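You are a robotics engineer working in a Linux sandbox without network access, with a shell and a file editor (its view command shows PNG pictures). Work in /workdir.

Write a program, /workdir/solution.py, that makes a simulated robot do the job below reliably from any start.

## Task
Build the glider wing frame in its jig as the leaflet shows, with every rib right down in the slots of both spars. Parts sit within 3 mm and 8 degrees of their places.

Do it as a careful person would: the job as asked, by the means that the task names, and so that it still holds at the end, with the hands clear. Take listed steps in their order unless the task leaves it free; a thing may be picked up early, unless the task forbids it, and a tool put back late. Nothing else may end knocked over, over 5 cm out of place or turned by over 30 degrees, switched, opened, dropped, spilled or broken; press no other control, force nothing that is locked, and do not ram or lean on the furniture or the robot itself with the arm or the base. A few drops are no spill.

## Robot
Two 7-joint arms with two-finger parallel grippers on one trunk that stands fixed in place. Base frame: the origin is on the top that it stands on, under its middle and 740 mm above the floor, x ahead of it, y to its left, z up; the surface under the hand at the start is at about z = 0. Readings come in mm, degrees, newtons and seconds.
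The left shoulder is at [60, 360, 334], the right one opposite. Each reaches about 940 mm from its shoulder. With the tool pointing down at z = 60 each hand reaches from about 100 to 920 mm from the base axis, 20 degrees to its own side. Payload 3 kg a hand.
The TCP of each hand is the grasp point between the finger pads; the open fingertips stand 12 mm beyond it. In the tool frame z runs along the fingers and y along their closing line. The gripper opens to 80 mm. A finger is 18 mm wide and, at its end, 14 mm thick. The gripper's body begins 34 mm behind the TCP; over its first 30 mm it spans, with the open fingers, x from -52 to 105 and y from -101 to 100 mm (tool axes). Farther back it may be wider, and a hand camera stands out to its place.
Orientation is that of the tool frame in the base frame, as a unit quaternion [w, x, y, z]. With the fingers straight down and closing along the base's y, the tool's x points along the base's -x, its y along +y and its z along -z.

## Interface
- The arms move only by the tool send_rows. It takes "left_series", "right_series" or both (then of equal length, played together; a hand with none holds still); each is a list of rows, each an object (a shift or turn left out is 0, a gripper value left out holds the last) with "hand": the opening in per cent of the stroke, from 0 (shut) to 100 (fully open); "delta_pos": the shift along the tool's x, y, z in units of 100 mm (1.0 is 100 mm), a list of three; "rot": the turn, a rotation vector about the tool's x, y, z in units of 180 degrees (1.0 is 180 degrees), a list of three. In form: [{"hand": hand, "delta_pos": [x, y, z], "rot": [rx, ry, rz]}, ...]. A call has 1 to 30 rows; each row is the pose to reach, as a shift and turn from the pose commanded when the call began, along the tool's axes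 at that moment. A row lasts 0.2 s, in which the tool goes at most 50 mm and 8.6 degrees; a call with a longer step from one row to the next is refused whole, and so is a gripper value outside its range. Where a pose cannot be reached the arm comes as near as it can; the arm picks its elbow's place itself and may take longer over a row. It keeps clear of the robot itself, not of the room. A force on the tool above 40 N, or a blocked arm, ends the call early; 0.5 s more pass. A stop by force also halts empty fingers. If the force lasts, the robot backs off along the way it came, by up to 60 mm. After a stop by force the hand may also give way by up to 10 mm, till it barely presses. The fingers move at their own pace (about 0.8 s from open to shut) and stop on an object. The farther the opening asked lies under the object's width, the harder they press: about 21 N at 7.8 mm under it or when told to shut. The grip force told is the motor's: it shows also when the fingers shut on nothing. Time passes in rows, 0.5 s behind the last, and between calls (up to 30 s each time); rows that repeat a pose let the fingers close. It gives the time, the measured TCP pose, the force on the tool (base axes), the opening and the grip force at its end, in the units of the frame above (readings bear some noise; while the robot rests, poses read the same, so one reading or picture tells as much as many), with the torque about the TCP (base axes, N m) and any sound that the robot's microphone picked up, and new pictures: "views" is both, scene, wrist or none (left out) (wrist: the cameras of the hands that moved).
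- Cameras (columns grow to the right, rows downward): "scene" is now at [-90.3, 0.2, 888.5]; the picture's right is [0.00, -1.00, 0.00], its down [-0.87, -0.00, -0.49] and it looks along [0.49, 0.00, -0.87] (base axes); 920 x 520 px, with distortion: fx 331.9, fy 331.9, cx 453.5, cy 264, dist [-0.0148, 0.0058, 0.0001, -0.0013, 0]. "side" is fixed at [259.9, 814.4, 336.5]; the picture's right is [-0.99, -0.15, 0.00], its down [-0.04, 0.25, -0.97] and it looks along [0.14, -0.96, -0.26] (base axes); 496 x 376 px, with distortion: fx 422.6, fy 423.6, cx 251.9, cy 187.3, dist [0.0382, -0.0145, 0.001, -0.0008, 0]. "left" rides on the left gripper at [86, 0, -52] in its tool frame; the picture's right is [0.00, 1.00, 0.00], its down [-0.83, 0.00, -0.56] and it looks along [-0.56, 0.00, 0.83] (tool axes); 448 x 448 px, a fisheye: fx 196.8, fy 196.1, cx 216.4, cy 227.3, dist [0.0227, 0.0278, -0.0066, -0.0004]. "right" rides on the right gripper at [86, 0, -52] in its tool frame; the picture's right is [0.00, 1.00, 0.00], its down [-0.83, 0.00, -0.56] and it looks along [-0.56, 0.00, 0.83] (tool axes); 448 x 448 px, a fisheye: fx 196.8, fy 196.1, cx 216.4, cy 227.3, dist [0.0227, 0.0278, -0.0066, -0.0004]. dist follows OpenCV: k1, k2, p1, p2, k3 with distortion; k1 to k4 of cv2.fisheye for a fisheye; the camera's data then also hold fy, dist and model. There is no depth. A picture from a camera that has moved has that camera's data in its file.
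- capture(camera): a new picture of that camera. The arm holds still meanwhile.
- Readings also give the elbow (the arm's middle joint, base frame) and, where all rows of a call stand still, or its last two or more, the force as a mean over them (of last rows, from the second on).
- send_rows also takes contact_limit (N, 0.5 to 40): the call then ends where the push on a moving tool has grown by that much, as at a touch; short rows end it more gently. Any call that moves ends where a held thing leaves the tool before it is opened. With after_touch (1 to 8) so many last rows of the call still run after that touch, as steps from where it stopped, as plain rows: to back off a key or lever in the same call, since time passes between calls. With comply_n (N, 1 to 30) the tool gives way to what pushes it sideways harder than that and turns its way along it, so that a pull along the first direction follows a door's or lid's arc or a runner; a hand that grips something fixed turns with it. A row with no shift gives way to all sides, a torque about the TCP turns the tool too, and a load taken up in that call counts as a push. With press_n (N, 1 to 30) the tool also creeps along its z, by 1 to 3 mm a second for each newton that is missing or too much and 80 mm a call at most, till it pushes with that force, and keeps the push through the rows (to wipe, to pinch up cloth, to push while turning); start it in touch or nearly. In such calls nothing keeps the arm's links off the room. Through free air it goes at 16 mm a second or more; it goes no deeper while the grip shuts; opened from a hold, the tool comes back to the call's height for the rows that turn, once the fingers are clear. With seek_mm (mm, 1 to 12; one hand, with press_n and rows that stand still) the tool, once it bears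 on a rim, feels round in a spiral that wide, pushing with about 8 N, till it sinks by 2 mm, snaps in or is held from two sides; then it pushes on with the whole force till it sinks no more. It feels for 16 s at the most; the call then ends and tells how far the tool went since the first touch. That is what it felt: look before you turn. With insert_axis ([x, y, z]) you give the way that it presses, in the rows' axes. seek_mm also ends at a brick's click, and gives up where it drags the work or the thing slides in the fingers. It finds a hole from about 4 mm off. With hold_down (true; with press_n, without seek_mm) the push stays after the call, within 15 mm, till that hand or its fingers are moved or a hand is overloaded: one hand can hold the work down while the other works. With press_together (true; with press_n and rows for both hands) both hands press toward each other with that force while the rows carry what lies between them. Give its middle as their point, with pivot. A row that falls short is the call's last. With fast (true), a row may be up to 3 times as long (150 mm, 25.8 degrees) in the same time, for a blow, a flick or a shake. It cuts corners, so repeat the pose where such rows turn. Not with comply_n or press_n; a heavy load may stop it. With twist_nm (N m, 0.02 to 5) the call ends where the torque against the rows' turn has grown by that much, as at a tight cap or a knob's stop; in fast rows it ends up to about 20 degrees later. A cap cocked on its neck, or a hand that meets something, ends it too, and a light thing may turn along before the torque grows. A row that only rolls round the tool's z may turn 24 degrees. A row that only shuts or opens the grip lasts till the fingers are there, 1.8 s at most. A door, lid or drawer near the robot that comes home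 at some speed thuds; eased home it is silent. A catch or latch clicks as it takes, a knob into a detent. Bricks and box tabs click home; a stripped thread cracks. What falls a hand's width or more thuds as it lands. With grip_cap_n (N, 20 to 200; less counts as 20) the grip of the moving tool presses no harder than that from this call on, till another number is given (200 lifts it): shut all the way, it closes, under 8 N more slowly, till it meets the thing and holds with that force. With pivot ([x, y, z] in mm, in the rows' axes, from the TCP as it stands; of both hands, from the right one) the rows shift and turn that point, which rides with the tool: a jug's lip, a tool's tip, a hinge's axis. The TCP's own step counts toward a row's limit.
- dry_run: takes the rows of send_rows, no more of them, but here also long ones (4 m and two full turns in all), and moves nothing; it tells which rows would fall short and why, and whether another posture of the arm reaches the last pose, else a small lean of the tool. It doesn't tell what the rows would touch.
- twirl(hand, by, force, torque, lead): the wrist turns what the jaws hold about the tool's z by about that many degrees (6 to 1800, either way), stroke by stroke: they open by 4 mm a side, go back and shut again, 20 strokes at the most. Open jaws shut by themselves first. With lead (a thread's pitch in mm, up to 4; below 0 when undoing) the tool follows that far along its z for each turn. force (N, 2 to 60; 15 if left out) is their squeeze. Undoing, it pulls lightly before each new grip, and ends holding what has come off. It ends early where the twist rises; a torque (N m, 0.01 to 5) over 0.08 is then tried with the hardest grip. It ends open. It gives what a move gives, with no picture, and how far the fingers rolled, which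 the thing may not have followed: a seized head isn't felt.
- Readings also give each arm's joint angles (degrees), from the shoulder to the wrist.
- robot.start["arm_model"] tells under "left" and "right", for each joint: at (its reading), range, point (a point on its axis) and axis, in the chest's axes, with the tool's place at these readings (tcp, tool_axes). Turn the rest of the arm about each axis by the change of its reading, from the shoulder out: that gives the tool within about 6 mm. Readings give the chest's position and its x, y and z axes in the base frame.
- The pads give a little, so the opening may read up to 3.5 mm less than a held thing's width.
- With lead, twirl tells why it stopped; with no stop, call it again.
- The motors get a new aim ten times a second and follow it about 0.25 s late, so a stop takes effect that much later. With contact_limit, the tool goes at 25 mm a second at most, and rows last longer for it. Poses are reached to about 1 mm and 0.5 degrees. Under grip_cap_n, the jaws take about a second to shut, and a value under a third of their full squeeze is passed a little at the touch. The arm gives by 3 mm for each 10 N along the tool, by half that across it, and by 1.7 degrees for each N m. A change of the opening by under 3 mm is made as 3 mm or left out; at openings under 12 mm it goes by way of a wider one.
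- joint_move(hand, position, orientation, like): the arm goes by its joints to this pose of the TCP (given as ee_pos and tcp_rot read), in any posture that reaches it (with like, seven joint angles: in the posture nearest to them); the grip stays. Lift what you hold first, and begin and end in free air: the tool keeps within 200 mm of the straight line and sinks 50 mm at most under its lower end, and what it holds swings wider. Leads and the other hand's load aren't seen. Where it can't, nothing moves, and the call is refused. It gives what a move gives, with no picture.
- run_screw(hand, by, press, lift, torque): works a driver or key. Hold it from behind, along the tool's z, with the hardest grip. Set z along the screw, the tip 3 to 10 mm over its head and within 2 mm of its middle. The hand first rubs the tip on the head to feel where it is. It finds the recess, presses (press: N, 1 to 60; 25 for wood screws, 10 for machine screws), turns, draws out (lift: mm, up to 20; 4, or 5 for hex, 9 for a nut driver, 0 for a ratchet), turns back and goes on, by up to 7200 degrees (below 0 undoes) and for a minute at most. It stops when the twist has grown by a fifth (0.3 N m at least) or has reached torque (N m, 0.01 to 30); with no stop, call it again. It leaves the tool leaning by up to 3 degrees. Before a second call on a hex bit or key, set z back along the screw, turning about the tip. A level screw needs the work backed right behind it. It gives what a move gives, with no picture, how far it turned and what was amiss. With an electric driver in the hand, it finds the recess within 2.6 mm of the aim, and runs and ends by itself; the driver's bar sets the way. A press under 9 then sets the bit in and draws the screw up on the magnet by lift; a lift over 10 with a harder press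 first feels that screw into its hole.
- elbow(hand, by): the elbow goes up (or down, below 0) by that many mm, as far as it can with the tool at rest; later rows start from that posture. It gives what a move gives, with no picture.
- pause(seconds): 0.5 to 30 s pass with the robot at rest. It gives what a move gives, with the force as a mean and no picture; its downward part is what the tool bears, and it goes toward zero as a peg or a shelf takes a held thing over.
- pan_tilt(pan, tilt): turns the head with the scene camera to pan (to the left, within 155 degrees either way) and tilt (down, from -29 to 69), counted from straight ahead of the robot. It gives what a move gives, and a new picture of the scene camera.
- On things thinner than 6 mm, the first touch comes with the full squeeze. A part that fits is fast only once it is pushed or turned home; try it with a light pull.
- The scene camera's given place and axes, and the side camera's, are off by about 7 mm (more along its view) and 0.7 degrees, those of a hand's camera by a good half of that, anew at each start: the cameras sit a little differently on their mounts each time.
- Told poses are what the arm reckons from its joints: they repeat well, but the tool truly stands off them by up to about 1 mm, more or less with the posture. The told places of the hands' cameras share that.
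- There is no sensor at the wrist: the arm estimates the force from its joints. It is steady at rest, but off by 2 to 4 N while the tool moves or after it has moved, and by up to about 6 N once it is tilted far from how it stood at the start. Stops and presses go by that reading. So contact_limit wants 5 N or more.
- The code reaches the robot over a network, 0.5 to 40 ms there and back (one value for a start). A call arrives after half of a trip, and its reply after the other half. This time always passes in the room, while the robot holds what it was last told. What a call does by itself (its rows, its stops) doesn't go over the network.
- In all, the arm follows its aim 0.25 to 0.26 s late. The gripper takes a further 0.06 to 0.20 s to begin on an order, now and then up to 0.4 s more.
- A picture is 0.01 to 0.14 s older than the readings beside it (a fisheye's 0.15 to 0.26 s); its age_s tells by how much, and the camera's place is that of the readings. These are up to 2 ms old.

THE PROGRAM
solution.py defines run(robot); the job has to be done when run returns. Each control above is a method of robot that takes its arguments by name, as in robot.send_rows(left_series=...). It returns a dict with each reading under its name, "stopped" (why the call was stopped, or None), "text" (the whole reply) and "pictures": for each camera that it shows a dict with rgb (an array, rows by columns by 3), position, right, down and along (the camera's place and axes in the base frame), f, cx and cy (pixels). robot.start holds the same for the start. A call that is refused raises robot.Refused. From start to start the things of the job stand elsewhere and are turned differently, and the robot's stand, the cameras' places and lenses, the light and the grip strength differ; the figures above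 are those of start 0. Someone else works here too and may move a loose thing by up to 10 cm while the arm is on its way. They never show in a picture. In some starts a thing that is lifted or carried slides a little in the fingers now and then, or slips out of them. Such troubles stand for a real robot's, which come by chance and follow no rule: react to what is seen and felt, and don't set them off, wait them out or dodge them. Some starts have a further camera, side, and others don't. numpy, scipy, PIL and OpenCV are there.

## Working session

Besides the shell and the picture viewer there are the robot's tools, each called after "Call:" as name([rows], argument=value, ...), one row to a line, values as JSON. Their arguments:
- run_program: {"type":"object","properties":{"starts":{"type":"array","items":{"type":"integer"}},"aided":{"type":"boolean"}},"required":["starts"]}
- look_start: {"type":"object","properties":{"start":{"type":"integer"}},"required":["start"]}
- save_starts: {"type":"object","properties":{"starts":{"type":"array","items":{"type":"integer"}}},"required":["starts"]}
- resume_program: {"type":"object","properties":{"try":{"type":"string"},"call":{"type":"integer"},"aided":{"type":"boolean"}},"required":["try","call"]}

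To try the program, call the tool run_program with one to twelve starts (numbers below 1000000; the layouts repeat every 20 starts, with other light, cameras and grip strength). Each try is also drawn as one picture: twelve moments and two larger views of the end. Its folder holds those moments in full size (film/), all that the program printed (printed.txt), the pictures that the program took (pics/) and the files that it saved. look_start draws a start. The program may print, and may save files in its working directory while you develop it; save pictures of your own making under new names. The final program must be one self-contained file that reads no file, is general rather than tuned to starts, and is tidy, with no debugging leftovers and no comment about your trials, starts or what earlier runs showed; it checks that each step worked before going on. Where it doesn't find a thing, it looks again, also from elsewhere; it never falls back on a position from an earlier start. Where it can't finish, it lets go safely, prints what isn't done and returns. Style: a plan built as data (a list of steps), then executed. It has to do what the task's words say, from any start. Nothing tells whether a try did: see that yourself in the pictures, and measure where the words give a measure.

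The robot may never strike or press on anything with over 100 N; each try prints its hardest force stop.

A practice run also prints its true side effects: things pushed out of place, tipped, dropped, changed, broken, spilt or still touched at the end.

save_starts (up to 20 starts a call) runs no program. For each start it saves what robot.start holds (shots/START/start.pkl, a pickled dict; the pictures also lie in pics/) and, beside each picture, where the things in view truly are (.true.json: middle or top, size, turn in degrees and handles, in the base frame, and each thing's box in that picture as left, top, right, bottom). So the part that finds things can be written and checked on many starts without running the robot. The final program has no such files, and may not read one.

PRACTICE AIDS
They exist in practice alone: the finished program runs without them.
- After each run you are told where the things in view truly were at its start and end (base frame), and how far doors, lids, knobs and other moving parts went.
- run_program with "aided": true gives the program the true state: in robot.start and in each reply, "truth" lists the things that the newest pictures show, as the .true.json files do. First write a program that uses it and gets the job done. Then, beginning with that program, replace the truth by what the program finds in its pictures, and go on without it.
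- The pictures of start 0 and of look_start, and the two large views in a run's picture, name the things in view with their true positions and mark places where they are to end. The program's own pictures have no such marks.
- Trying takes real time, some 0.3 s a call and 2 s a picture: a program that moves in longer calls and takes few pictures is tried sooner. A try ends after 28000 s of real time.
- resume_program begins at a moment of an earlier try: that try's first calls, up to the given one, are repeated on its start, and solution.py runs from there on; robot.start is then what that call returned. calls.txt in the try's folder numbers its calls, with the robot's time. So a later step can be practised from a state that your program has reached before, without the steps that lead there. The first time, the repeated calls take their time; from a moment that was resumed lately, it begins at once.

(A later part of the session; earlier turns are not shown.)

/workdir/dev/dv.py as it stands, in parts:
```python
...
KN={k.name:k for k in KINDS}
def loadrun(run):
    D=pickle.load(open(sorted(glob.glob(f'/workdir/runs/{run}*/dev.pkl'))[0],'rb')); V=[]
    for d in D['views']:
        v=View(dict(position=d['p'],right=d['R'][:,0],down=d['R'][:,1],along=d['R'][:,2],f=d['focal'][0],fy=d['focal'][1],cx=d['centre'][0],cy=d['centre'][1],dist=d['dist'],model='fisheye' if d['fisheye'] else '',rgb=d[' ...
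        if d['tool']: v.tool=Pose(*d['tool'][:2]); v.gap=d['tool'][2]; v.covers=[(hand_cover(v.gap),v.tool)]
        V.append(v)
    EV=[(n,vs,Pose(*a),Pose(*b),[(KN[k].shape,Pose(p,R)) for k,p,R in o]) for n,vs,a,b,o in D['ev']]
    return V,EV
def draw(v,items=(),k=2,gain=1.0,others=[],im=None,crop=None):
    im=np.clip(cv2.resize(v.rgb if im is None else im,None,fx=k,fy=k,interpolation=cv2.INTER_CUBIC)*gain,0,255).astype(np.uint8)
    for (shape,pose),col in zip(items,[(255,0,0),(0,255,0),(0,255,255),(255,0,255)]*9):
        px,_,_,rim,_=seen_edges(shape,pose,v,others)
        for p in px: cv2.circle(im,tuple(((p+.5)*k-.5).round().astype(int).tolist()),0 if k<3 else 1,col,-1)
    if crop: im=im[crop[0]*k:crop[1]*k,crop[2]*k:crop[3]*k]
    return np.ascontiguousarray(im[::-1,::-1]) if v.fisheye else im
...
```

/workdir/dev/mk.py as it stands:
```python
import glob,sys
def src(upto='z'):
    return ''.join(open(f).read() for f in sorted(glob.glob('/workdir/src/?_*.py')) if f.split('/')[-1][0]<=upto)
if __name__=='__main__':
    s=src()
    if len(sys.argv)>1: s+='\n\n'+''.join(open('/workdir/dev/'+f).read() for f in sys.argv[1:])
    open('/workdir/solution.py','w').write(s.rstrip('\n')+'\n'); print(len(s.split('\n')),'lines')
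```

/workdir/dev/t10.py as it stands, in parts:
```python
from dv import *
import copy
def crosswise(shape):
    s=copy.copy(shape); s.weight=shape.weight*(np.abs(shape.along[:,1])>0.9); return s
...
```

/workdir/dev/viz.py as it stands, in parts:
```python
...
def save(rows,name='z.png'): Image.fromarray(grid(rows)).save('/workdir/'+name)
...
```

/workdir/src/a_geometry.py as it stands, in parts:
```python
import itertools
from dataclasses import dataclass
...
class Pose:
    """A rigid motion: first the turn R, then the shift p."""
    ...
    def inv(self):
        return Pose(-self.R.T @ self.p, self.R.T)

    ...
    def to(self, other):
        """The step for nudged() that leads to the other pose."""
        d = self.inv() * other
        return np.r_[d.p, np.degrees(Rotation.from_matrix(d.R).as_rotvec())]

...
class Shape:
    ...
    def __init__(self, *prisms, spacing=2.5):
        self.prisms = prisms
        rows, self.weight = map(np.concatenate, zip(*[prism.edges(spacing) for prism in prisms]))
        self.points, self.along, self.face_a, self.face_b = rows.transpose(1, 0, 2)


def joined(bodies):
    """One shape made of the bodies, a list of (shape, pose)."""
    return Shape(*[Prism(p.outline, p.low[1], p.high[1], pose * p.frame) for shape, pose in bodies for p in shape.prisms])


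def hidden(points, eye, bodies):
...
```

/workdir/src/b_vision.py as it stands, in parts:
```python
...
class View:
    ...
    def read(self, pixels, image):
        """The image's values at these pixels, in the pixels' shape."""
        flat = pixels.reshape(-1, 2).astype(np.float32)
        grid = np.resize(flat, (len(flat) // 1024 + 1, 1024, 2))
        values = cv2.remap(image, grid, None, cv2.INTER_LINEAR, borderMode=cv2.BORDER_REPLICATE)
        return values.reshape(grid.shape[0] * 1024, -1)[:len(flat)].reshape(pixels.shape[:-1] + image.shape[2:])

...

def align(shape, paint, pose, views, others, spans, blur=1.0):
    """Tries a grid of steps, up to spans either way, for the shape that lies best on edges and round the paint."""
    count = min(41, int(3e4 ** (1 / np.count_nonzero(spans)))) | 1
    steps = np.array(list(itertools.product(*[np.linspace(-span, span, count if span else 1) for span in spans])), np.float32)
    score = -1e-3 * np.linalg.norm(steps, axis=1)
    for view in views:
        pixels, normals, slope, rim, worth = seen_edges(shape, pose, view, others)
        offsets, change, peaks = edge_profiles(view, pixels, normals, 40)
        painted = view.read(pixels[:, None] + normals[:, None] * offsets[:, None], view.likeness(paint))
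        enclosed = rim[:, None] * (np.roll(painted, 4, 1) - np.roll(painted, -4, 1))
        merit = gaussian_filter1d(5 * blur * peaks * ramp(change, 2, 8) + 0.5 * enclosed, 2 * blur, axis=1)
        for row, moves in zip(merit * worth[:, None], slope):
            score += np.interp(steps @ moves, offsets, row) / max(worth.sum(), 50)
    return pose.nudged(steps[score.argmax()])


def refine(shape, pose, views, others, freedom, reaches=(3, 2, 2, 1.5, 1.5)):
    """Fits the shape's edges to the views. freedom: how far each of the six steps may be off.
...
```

View /workdir/z.png

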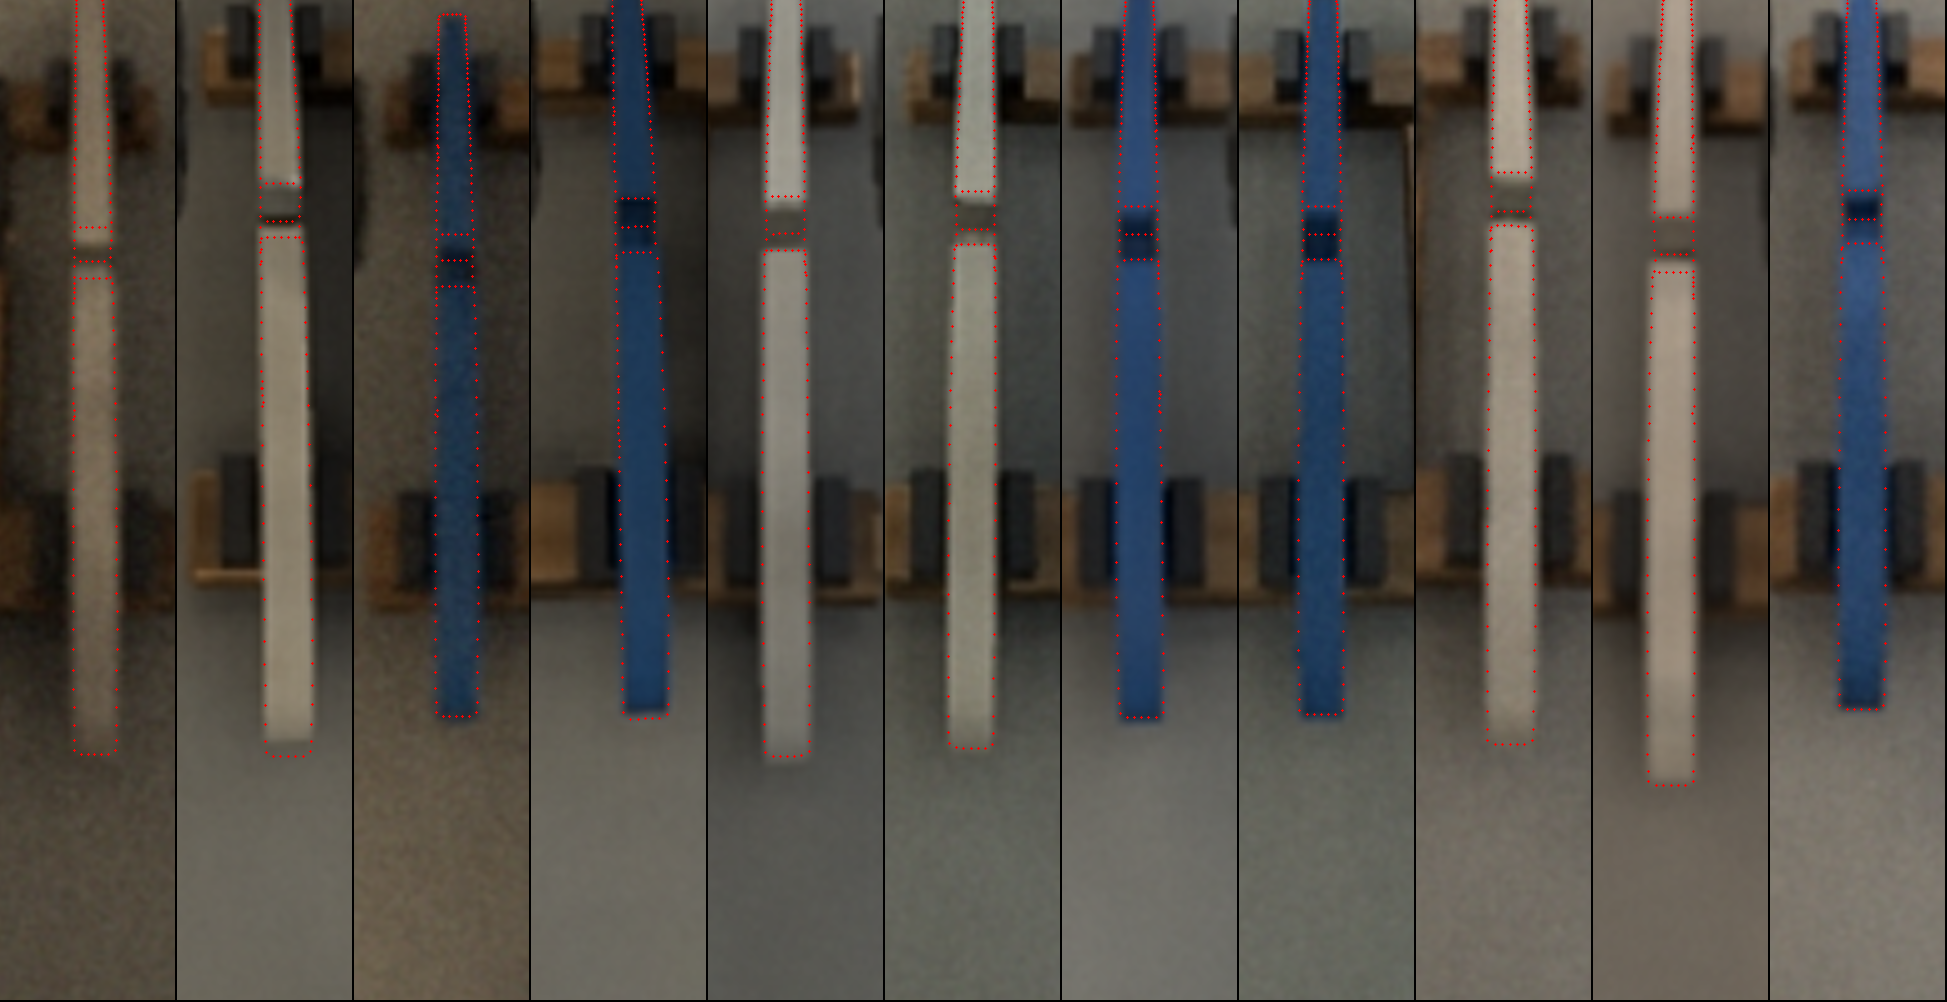

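```bash
cd /workdir; python - <<'EOF'
import re
p='src/a_geometry.py'; s=open(p).read()
s=s.replace('''        self.points, self.along, self.face_a, self.face_b = rows.transpose(1, 0, 2)
''','''        self.points, self.along, self.face_a, self.face_b = rows.transpose(1, 0, 2)

    def crosswise(self):
        """The same shape, with only the edges along y counting."""
        shape = copy.copy(self)
        shape.weight = self.weight * (np.abs(self.along[:, 1]) > 0.9)
        return shape
''').replace('import itertools','import copy\nimport itertools')
open(p,'w').write(s)
p='src/b_vision.py'; s=open(p).read()
s=s.replace('''def align(shape, paint, pose, views, others, spans, blur=1.0):
    """Tries a grid of steps, up to spans either way, for the shape that lies best on edges and round the paint."""
''','''def align(shape, paint, pose, views, others, spans, blur=1.0, doubt=0.01):
    """Tries a grid of steps, up to spans either way, for the shape that lies best on edges and round the paint.

    doubt is what a step to the end of a span costs.
    """
''').replace("score = -1e-3 * np.linalg.norm(steps, axis=1)","score = -doubt * ((steps / np.maximum(spans, 1e-3)) ** 2).sum(1)")
open(p,'w').write(s)
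EOF
cd dev; cat > t11.py <<'EOF'
from dv import *
import re
def gauge(kind,tool,held,view,others):
    pads=Pose(6*Z); shape=joined([(kind.shape,pads.inv()*held)]); cross=shape.crosswise()
    exp,_=refine(shape,tool*pads,[view],others,(0,.4,0,.5,0,.3))
    out=[]
    for spans,freedom in (((4,0,0,0,0,0),(1,0,.3,0,.2,0)),((3,0,5,0,12,0),(.5,0,1,0,2,0))):
        p=align(cross,kind.paint,exp,[view],[(shape,exp)],spans,doubt=0.1)
        p,sh=refine(cross,p,[view],others,freedom)
        out.append((exp.to(p)[[0,2,4]]*(-1,-1,1),sh,p*pads.inv()*held))
    return out
ims=[]
for run in sys.argv[2:]:
    V,EV=loadrun(run); L=open(glob.glob(f'/workdir/runs/{run}/log.txt')[0]).read().split('\n')
    for i,(n,vs,a,b,o) in enumerate(EV):
        if n in KN and sys.argv[1] in n and i+1<len(EV) and EV[i+1][1]==vs and EV[i-1][1]!=vs and V[vs[0]].gap<KN[n].width+1.5:
            v=V[vs[0]]; k=KN[n]
            kk=[j for j,l in enumerate(L) if 'refine %s v [%d]'%(n,vs[0]) in l][0]; pr=[]
            for l in L[kk+2:]:
                if 'refine frame' in l: continue
                if 'refine' in l or 'STEP' in l: break
                m=re.search(r'press (\d+),(-?\d+) -> ([\d.-]+) ',l)
                if m: pr.append(m[3])
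                if m and float(m[3])<6.8: break
            used=EV[i+2][4][0][1] if EV[i+2][0]=='frame' else b
            R=gauge(k,v.tool,v.tool.inv()*a,v,o)
            print(run[2:],n,'|',' | '.join('%s %.2f -> dx %.1f'%(s.round(1),sh,(p.p-used.p)[0]) for s,sh,p in R),'|',' '.join(pr))
            ims.append(draw(v,[(k.shape,R[0][2]),(k.shape,R[1][2])],k=4,crop=(165,395,198,237),gain=1.2))
save([ims[:12],ims[12:24]] if len(ims)>12 else [ims])
EOF
python t11.py rib 036_start1 036_start12 036_start14 036_start19 035_start0 035_start8
```

```text
6_start1 orange rib | [0.7 0.  0. ] 0.55 -> dx 0.6 | [-0.2  1.   1.8] 0.70 -> dx -0.8 | 6.0
6_start1 orange rib | [0.3 0.  0. ] 0.75 -> dx 0.0 | [0.6 0.5 1.9] 0.75 -> dx -0.5 | 4.2
6_start1 white rib | [-0.3 -0.   0. ] 0.40 -> dx -0.1 | [-0.6  1.4  3.5] 0.60 -> dx -1.7 | 5.7
6_start1 white rib | [ 2.5  0.1 -0. ] 0.80 -> dx 2.0 | [ 0.6  0.8 -0.9] 0.60 -> dx 0.6 | 10.2 9.7 9.7 9.5 9.7 4.7
6_start1 blue rib | [ 0.3  0.  -0. ] 0.75 -> dx 0.1 | [-0.5  1.5  2.7] 0.72 -> dx -1.6 | 9.0 5.8
6_start1 blue rib | [-0.3 -0.   0. ] 0.45 -> dx -0.0 | [-0.4  1.5  4. ] 0.65 -> dx -1.6 | 9.7 9.3 9.2 9.1 9.0 5.4
6_start12 orange rib | [-1.2 -0.   0. ] 0.70 -> dx -0.8 | [-1.   0.1  1.1] 0.70 -> dx -1.1 | 5.6
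6_start12 orange rib | [-0.  0.  0.] 0.60 -> dx 0.0 | [-0.   0.4  1.9] 0.70 -> dx -0.7 | 3.5
6_start12 white rib | [-0.6 -0.   0. ] 0.45 -> dx -0.3 | [-0.7  0.8  1.8] 0.70 -> dx -1.1 | 6.0
6_start12 white rib | [-0.7  0.  -0. ] 0.75 -> dx -0.2 | [-0.8  0.5  1.8] 0.75 -> dx -1.0 | 4.3
6_start12 blue rib | [-0.8 -0.   0. ] 0.65 -> dx -0.2 | [-1.3  1.5  3.6] 0.75 -> dx -1.9 | 6.0
6_start12 blue rib | [-1.1 -0.1  0. ] 0.45 -> dx 2.0 | [-1.2  1.5  4. ] 0.60 -> dx 0.5 | 12.7 12.5 12.5 12.6 12.5 12.2 11.7
6_start12 blue rib | [-3.7 -0.1  0. ] 0.50 -> dx -2.6 | [-0.  -0.5  3.3] 0.72 -> dx -0.3 | 10.7 10.7 10.9 10.9 10.9 10.7 10.5
6_start12 blue rib | [-0.7 -0.   0. ] 0.70 -> dx -0.4 | [-0.  -0.1  1. ] 0.96 -> dx -0.2 | 10.2 10.3 10.3 10.3 10.3 5.8
6_start14 orange rib | [ 0.2 -0.   0. ] 0.75 -> dx 0.1 | [0.4 0.1 1. ] 0.70 -> dx -0.2 | 5.9
6_start14 orange rib | [ 0.8 -0.   0. ] 0.60 -> dx 0.4 | [0.6 0.8 2. ] 0.65 -> dx -0.5 | 6.0
6_start14 white rib | [-0.5  0.   0. ] 0.65 -> dx -0.2 | [-0.5  0.5  1.2] 0.65 -> dx -0.6 | 5.4
6_start14 white rib | [-0.8 -0.   0. ] 0.55 -> dx 0.9 | [ 0.6 -0.8  0.1] 0.65 -> dx 2.2 | 5.6
6_start14 blue rib | [-0.8 -0.   0. ] 0.50 -> dx -0.2 | [-0.9  1.5  3.8] 0.75 -> dx -1.7 | 5.3
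6_start14 blue rib | [-0.3 -0.   0. ] 0.50 -> dx 2.9 | [-0.4  0.8  6.8] 0.75 -> dx 0.0 | 5.9
6_start19 orange rib | [-0.8 -0.   0. ] 0.45 -> dx -0.8 | [ 0.2 -0.3  1.7] 0.65 -> dx -0.5 | 8.8 8.7 6.0
6_start19 orange rib | [ 2.3 -0.   0. ] 0.65 -> dx 1.7 | [2.2 0.7 2. ] 0.65 -> dx 0.9 | 11.2 11.2 11.2 11.4 11.2 11.1 11.2
6_start19 orange rib | [ 1.6  0.  -0. ] 0.45 -> dx 0.3 | [2.  0.9 4.8] 0.60 -> dx -1.2 | 4.7
6_start19 white rib | [-1.3  0.   0. ] 0.80 -> dx -0.9 | [ 0.7 -0.6  1.1] 0.90 -> dx 0.5 | 5.7
6_start19 white rib | [ 1.9  0.  -0. ] 0.50 -> dx 1.9 | [1.2 1.7 2.2] 0.75 -> dx 0.6 | 10.1 9.9 9.9 9.6 9.8 9.7 9.8
6_start19 white rib | [ 1.9  0.  -0. ] 0.40 -> dx 2.0 | [1.4 2.  4.1] 0.65 -> dx -0.0 | 10.0 9.8 10.0 10.0 9.8 10.0 9.7
6_start19 white rib | [ 2. -0.  0.] 0.50 -> dx 1.0 | [1.4 1.9 4.2] 0.75 -> dx -1.1 | 10.6 10.6 10.6 10.6 10.7 5.4
6_start19 blue rib | [-0.9 -0.   0. ] 0.55 -> dx -0.3 | [-0.8 -0.1  0.1] 0.55 -> dx -0.2 | 8.1 5.2
6_start19 blue rib | [ 0.3 -0.   0. ] 0.35 -> dx 0.0 | [0.1 0.9 3.3] 0.65 -> dx -1.4 | 9.7 5.8
5_start0 orange rib | [-0.  0. -0.] 0.50 -> dx 0.0 | [-0.4  2.1  4.4] 0.50 -> dx -1.8 | 5.7
5_start0 orange rib | [ 1.4 -0.   0. ] 0.25 -> dx 0.2 | [1.  1.2 0.3] 0.75 -> dx -0.1 | 6.0
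5_start0 white rib | [ 0. -0.  0.] 0.45 -> dx 0.1 | [-0.4  1.2  2.8] 0.45 -> dx -1.3 | 8.6 8.6 8.4 8.3 8.2 8.3 8.2
5_start0 white rib | [ 0.1 -0.1  0. ] 0.35 -> dx 0.3 | [0.  1.1 2.8] 0.65 -> dx -0.7 | 5.8
5_start0 white rib | [ 1.5 -0.   0. ] 0.60 -> dx 1.3 | [0.2 1.5 0.6] 0.60 -> dx 0.1 | 5.5
5_start0 blue rib | [ 0. -0.  0.] 0.50 -> dx -0.0 | [-0.4  1.   2.4] 0.50 -> dx -1.3 | 8.4 8.4 5.8
5_start0 blue rib | [ 0.1  0.  -0. ] 0.50 -> dx -0.0 | [-0.4  2.   4.2] 0.75 -> dx -1.9 | 5.5
5_start8 orange rib | [-0.7 -0.   0. ] 0.40 -> dx -0.1 | [0.3 0.  5.8] 0.65 -> dx -1.5 | 5.5
5_start8 orange rib | [3.1 0.  0. ] 0.40 -> dx 2.0 | [0.8 1.7 2. ] 0.75 -> dx -0.7 | 6.0
5_start8 white rib | [ 2.2 -0.   0. ] 0.75 -> dx 3.6 | [-0.6  1.5  0.3] 0.85 -> dx 1.0 | 11.0 11.1 4.4
5_start8 white rib | [-0.1 -0.  -0. ] 0.55 -> dx 1.4 | [ 0.4 -0.6 -0.9] 0.60 -> dx 2.1 | 10.1 9.9 5.3
5_start8 blue rib | [ 0.2  0.  -0. ] 0.50 -> dx 0.1 | [-0.   1.5  2.9] 0.75 -> dx -1.1 | 5.6
5_start8 blue rib | [ 0.4  0.1 -0. ] 0.50 -> dx 0.2 | [-0.1  1.4  2.2] 0.75 -> dx -1.0 | 9.2 9.2 8.7 8.7 8.6 8.5 8.3
5_start8 blue rib | [ 0.1 -0.   0. ] 0.45 -> dx 0.0 | [-0.2  1.5  3.1] 0.70 -> dx -1.3 | 8.7 8.6 8.4 4.1
```

```bash
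cd /workdir/dev; cat > t12.py <<'EOF'
from dv import *
import re
for run in sys.argv[1:]:
    V,EV=loadrun(run); L=open(glob.glob(f'/workdir/runs/{run}/log.txt')[0]).read().split('\n')
    for i,(n,vs,a,b,o) in enumerate(EV):
        if n in KN and i+1<len(EV) and EV[i+1][1]==vs and EV[i-1][1]!=vs and V[vs[0]].gap<KN[n].width+1.5:
            v=V[vs[0]]; k=KN[n]; rib='rib' in n
            kk=[j for j,l in enumerate(L) if 'refine %s v [%d]'%(n,vs[0]) in l][0]; pr=[]
            for l in L[kk+2:]:
                if 'refine frame' in l: continue
                if 'refine' in l or 'STEP' in l: break
                m=re.search(r'press (\d+),(-?\d+) -> ([\d.-]+) ',l)
                if m: pr.append(m[3])
                if m and float(m[3])<6.8: break
            b2=EV[i+1][3]
            p=align(k.painted.crosswise(),k.paint,a,[v],[(k.shape,a)],(8,0,0,0,0,0) if rib else (9,0,6,0,7,0),doubt=0.1)
            q,sh=refine(k.shape,p,[v],o,(1,.4,.3,.5,.2,.3) if rib else (1,.4,.7,.5,1,.3))
            print(run[2:],n,'old',a.to(b)[::2].round(1),a.to(b2)[::2].round(1),'align',a.to(p)[::2].round(1),'new',a.to(q)[::2].round(1),'%.2f'%sh,' '.join(pr))
EOF
python t12.py 036_start1 036_start12 036_start14 036_start19 035_start0 035_start8 | sort -s -k2,3
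```

```text
6_start1 blue rib old [0.2 0.  0. ] [-0.   0.3  0.5] align [ 0.4 -0.   0. ] new [ 0.3 -0.  -0. ] 0.94 9.0 5.8
6_start1 blue rib old [-0.3 -0.2  0.1] [-2.3  2.1  4.9] align [-0.4 -0.   0. ] new [-0.6 -0.   0. ] 0.86 9.7 9.3 9.2 9.1 9.0 5.4
6_start12 blue rib old [-0.7 -0.1 -0.1] [-2.4  1.7  3.4] align [-0.8  0.   0. ] new [-0.8 -0.   0. ] 0.88 6.0
6_start12 blue rib old [-0.   0.  -0.1] [-2.9  2.1  4. ] align [-0.8  0.   0. ] new [-1. -0. -0.] 0.85 12.7 12.5 12.5 12.6 12.5 12.2 11.7
6_start12 blue rib old [-0.2 -0.1  0. ] [-1.1 -0.8  2.8] align [-2.8  0.   0. ] new [-3. -0.  0.] 0.78 10.7 10.7 10.9 10.9 10.9 10.7 10.5
6_start12 blue rib old [-0.3 -0.2  0.8] [-0.5  0.   1.1] align [-0.4  0.   0. ] new [-0.5 -0.   0. ] 0.82 10.2 10.3 10.3 10.3 10.3 5.8
6_start14 blue rib old [-0.6 -0.2 -0.1] [-0.7 -0.1 -0. ] align [-0.8  0.   0. ] new [-0.7  0.  -0. ] 0.86 5.3
6_start14 blue rib old [-0.3 -0.3  0.2] [-3.1  0.8  6.7] align [-0.4  0.   0. ] new [-0.3 -0.   0. ] 0.84 5.9
6_start19 blue rib old [-0.7 -0.  -0.2] [-0.6 -0.1 -0.8] align [-0.8  0.   0. ] new [-0.8  0.  -0. ] 0.84 8.1 5.2
6_start19 blue rib old [0.3 0.  0. ] [ 1.7  2.6 -6.6] align [0.4 0.  0. ] new [ 0.3 -0.  -0. ] 0.76 9.7 5.8
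5_start0 blue rib old [ 0.  -0.2  0.2] [ 0.1 -0.4  0. ] align [0. 0. 0.] new [ 0. -0.  0.] 0.88 8.4 8.4 5.8
5_start0 blue rib old [ 0.1  0.1 -0.1] [-3.1  3.5  6.7] align [0. 0. 0.] new [ 0.1  0.  -0. ] 0.85 5.5
5_start8 blue rib old [ 0.1  0.2 -0.1] [-1.9  2.3  4.2] align [0.4 0.  0. ] new [ 0.2  0.  -0. ] 0.85 5.6
5_start8 blue rib old [ 0.2  0.2 -0.1] [-1.8  2.6  4.4] align [0.4 0.  0. ] new [ 0.4  0.  -0. ] 0.84 9.2 9.2 8.7 8.7 8.6 8.5 8.3
5_start8 blue rib old [ 0.1 -0.   0.1] [-1.1  1.3  2.7] align [0. 0. 0.] new [ 0.1 -0.   0. ] 0.86 8.7 8.6 8.4 4.1
6_start12 carbon tube old [ 0. -0. -0.] [0.  3.2 4.1] align [0. 0. 0.] new [ 0. -0. -0.] 0.45 -0.8
6_start14 carbon tube old [-0.  0.  0.] [ 0.  -1.2  2.8] align [0. 0. 0.] new [-0.  0.  0.] 0.48 -0.9
6_start19 carbon tube old [ 0. -0. -0.] [-0.  -0.8 -1.9] align [0. 0. 0.] new [ 0. -0. -0.] 0.22 -0.2
5_start0 carbon tube old [-0.   0.4  0.8] [-0.   0.4  0.8] align [0. 0. 0.] new [ 0. -0. -0.] 0.55 -2.1
5_start8 carbon tube old [-0.   0.1  0.2] [-0.   0.1  0.2] align [0. 0. 0.] new [-0.   0.   0.1] 0.49 -0.6
6_start1 main spar old [0.1 0.  0. ] [0.1 0.  0. ] align [0.  0.  0.5] new [ 0.1 -0.   0.1] 0.94 0.2
6_start12 main spar old [ 0.1 -0.  -0. ] [-6.   3.5  2.3] align [0. 0. 0.] new [ 0.1 -0.  -0. ] 0.96 0.0
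6_start14 main spar old [-0.1 -0.4  0.2] [ 0.  -1.1 -1.3] align [-1.2  0.   0.9] new [-1.   0.1  0.7] 0.94 0.1
6_start19 main spar old [-0.1 -0.3  0.2] [ 1.8 -2.  -2.6] align [ 1.2 -1.2 -0.5] new [ 1.3 -1.2 -0.1] 0.86 -0.1
5_start0 main spar old [ 0.1 -0.3  0. ] [ 0.1 -0.3  0. ] align [0. 0. 0.] new [ 0.1 -0.3  0. ] 0.96 0.0
5_start8 main spar old [-0.  -0.1  0. ] [-0.  -0.3 -0. ] align [-0.  -0.4  0. ] new [-0.  -0.3 -0. ] 0.97 0.3
6_start1 orange rib old [ 0.1  0.2 -0.2] [-0.1  0.4 -0.1] align [0.4 0.  0. ] new [0.6 0.  0. ] 0.96 6.0
6_start1 orange rib old [0.3 0.1 0. ] [-0.5  0.6  2.7] align [0.4 0.  0. ] new [ 0.4  0.  -0. ] 0.99 4.2
6_start12 orange rib old [-0.4 -0.3  0.1] [-1.7  0.6  1.7] align [-1.2  0.   0. ] new [-1.1  0.  -0. ] 0.98 5.6
6_start12 orange rib old [-0. -0.  0.] [-0. -0.  0.] align [0. 0. 0.] new [-0.1 -0.   0. ] 0.97 3.5
6_start14 orange rib old [ 0.1 -0.1  0.1] [ 0.1 -0.1  0.1] align [0. 0. 0.] new [ 0.2 -0.   0. ] 1.00 5.9
6_start14 orange rib old [0.4 0.  0.1] [ 0.6 -0.   0.9] align [0.8 0.  0. ] new [0.8 0.  0. ] 0.97 6.0
6_start19 orange rib old [-0.1 -0.3  0. ] [-0.1 -0.8  0.5] align [-0.4  0.   0. ] new [-0.7 -0.  -0. ] 0.90 8.8 8.7 6.0
6_start19 orange rib old [ 0.6  0.2 -0.2] [ 1.8 -0.1  1.4] align [2. 0. 0.] new [ 2.1 -0.1 -0. ] 0.86 11.2 11.2 11.2 11.4 11.2 11.1 11.2
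6_start19 orange rib old [-0.1 -0.1 -0.2] [ 1.2 -0.3  1.2] align [1.2 0.  0. ] new [ 1.3 -0.1 -0. ] 0.89 4.7
5_start0 orange rib old [-0.   0.1 -0.1] [-1.2  1.7  2.9] align [0. 0. 0.] new [-0.  0. -0.] 0.92 5.7
5_start0 orange rib old [1.  0.1 0.2] [1.3 0.8 0. ] align [1.6 0.  0. ] new [2.1 0.  0. ] 0.92 6.0
5_start8 orange rib old [-0.6 -0.2  0. ] [-2.1  0.   6.9] align [-0.4 -0.   0. ] new [-0.7 -0.1  0. ] 0.90 5.5
5_start8 orange rib old [ 1.   0.4 -0.1] [ 1.1  0.6 -0.5] align [ 2.4 -0.   0. ] new [2.6 0.1 0. ] 0.95 6.0
6_start1 rear spar old [-0.1  0.3  0. ] [-0.1  0.4  0.1] align [-0.   0.4  0. ] new [-0.1  0.4  0.1] 0.91 0.2
6_start12 rear spar old [-0.2 -0.2  0. ] [-6.6  3.7  2.8] align [-1.2  0.4  0.5] new [-1.   0.3  0.3] 0.87 0.1
6_start14 rear spar old [ 0.1 -0.   0.2] [ 0.1 -0.4 -0.8] align [ 0.  -0.4 -0.9] new [ 0.1 -0.4 -0.8] 0.80 -0.2
6_start19 rear spar old [-0.4  0.1  0.2] [ 0.4  1.5 -6.3] align [-0.6  0.   0.5] new [-0.5  0.1  0.3] 0.77 0.3
5_start0 rear spar old [0.3 0.3 0.1] [-0.6  0.8  0.4] align [-0.6  0.8  0.5] new [-0.5  0.8  0.4] 0.95 0.1
5_start8 rear spar old [ 0.1  0.8 -0.1] [0.9 0.7 0.4] align [1.2 0.4 0.5] new [0.9 0.7 0.4] 0.96 -0.2
6_start12 servo saddle old [ 0.  -0.1 -0.1] [ 0.5 -6.2 -6.3] align [-4.2 -2.   0. ] new [-3.9 -2.  -0. ] 0.42 2.5
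6_start12 servo saddle old [ 0.4 -0.1  0.2] [ 2.4 -3.   3.7] align [ 1.2 -0.4  2.8] new [ 1.3 -0.6  2.8] 0.57 -1.0
6_start14 servo saddle old [ 0.6  0.6 -0.1] [-0.4 -0.3  5. ] align [0.  0.  4.2] new [-0.1 -0.2  4.3] 0.74 -2.0
6_start19 servo saddle old [-0.3 -0.  -0.2] [-0.7  1.6 -0.2] align [ 4.8 -1.6 -2.3] new [ 4.9 -1.4 -2.3] 0.40 25.1 21.4 21.1 20.7 19.1 18.7 18.0
6_start19 servo saddle old [ 0.1 -0.1  0.1] [ 7.1 -0.8 -7.2] align [ 1.8  0.8 -0.9] new [ 2.   0.7 -0.9] 0.42 -0.4
5_start0 servo saddle old [-0.2 -0.   0.4] [-0.7 -1.3  3.7] align [-1.2 -0.4  2.8] new [-1.3 -0.5  3.2] 0.68 -1.1
5_start8 servo saddle old [-0.  -0.  -0.4] [-0.5 -1.4  4.6] align [-0.   0.4 -0.9] new [ 0.1  0.2 -0.9] 0.75 -0.5
6_start1 white rib old [-0.2 -0.3 -0.1] [-0.2 -0.3 -0.1] align [0. 0. 0.] new [-0.2 -0.1  0. ] 0.93 5.7
6_start1 white rib old [0.8 0.3 0.1] [0.6 0.8 1. ] align [1.6 0.  0. ] new [ 1.8  0.  -0. ] 0.96 10.2 9.7 9.7 9.5 9.7 4.7
6_start12 white rib old [-0.2 -0.   0.1] [-2.4  2.   4.3] align [-0.4  0.   0. ] new [-0.5  0.  -0. ] 0.93 6.0
6_start12 white rib old [-0.5  0.1 -0.2] [-1.2  0.4  1.3] align [-0.8  0.   0. ] new [-0.8 -0.   0. ] 0.92 4.3
6_start14 white rib old [-0.3  0.   0. ] [-0.5  0.2  0.4] align [-0.4 -0.   0. ] new [-0.4  0.   0. ] 0.90 5.4
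6_start14 white rib old [-0.5 -0.1  0.1] [-1.7 -0.3  6.7] align [-0.4  0.   0. ] new [-0.6 -0.   0. ] 0.86 5.6
6_start19 white rib old [-0.4 -0.2  0.1] [-0.5 -0.3  0.1] align [-0.8  0.   0. ] new [-0.8 -0.   0. ] 0.97 5.7
6_start19 white rib old [-0.1 -0.2 -0.1] [-5.6  4.2 -7.1] align [2. 0. 0.] new [ 1.8 -0.  -0. ] 0.90 10.1 9.9 9.9 9.6 9.8 9.7 9.8
6_start19 white rib old [-0.   0.1 -0.1] [ 2.9  0.3 -4. ] align [ 1.6 -0.   0. ] new [ 1.5 -0.   0. ] 0.84 10.0 9.8 10.0 10.0 9.8 10.0 9.7
6_start19 white rib old [ 0.4  0.3 -0. ] [1.  0.5 2. ] align [1.6 0.  0. ] new [ 1.5 -0.   0. ] 0.88 10.6 10.6 10.6 10.6 10.7 5.4
5_start0 white rib old [-0.1  0.   0.1] [-1.1  1.6  2.6] align [0.4 0.  0. ] new [ 0. -0.  0.] 0.88 8.6 8.6 8.4 8.3 8.2 8.3 8.2
5_start0 white rib old [-0.3  0.   0.1] [-0.4  0.9  1. ] align [0. 0. 0.] new [-0.2 -0.   0. ] 0.90 5.8
5_start0 white rib old [ 0.2  0.4 -0.1] [0.8 1.  0.6] align [1.2 0.  0. ] new [1.7 0.1 0. ] 0.89 5.5
5_start8 white rib old [0.5 0.4 0. ] [-1.3  2.4  1.9] align [ 1.2 -0.   0. ] new [1.3 0.  0. ] 0.92 11.0 11.1 4.4
5_start8 white rib old [-0.2 -0.   0.1] [-1.5  0.4  6.9] align [0. 0. 0.] new [-0.1  0.  -0. ] 0.85 10.1 9.9 5.3
```

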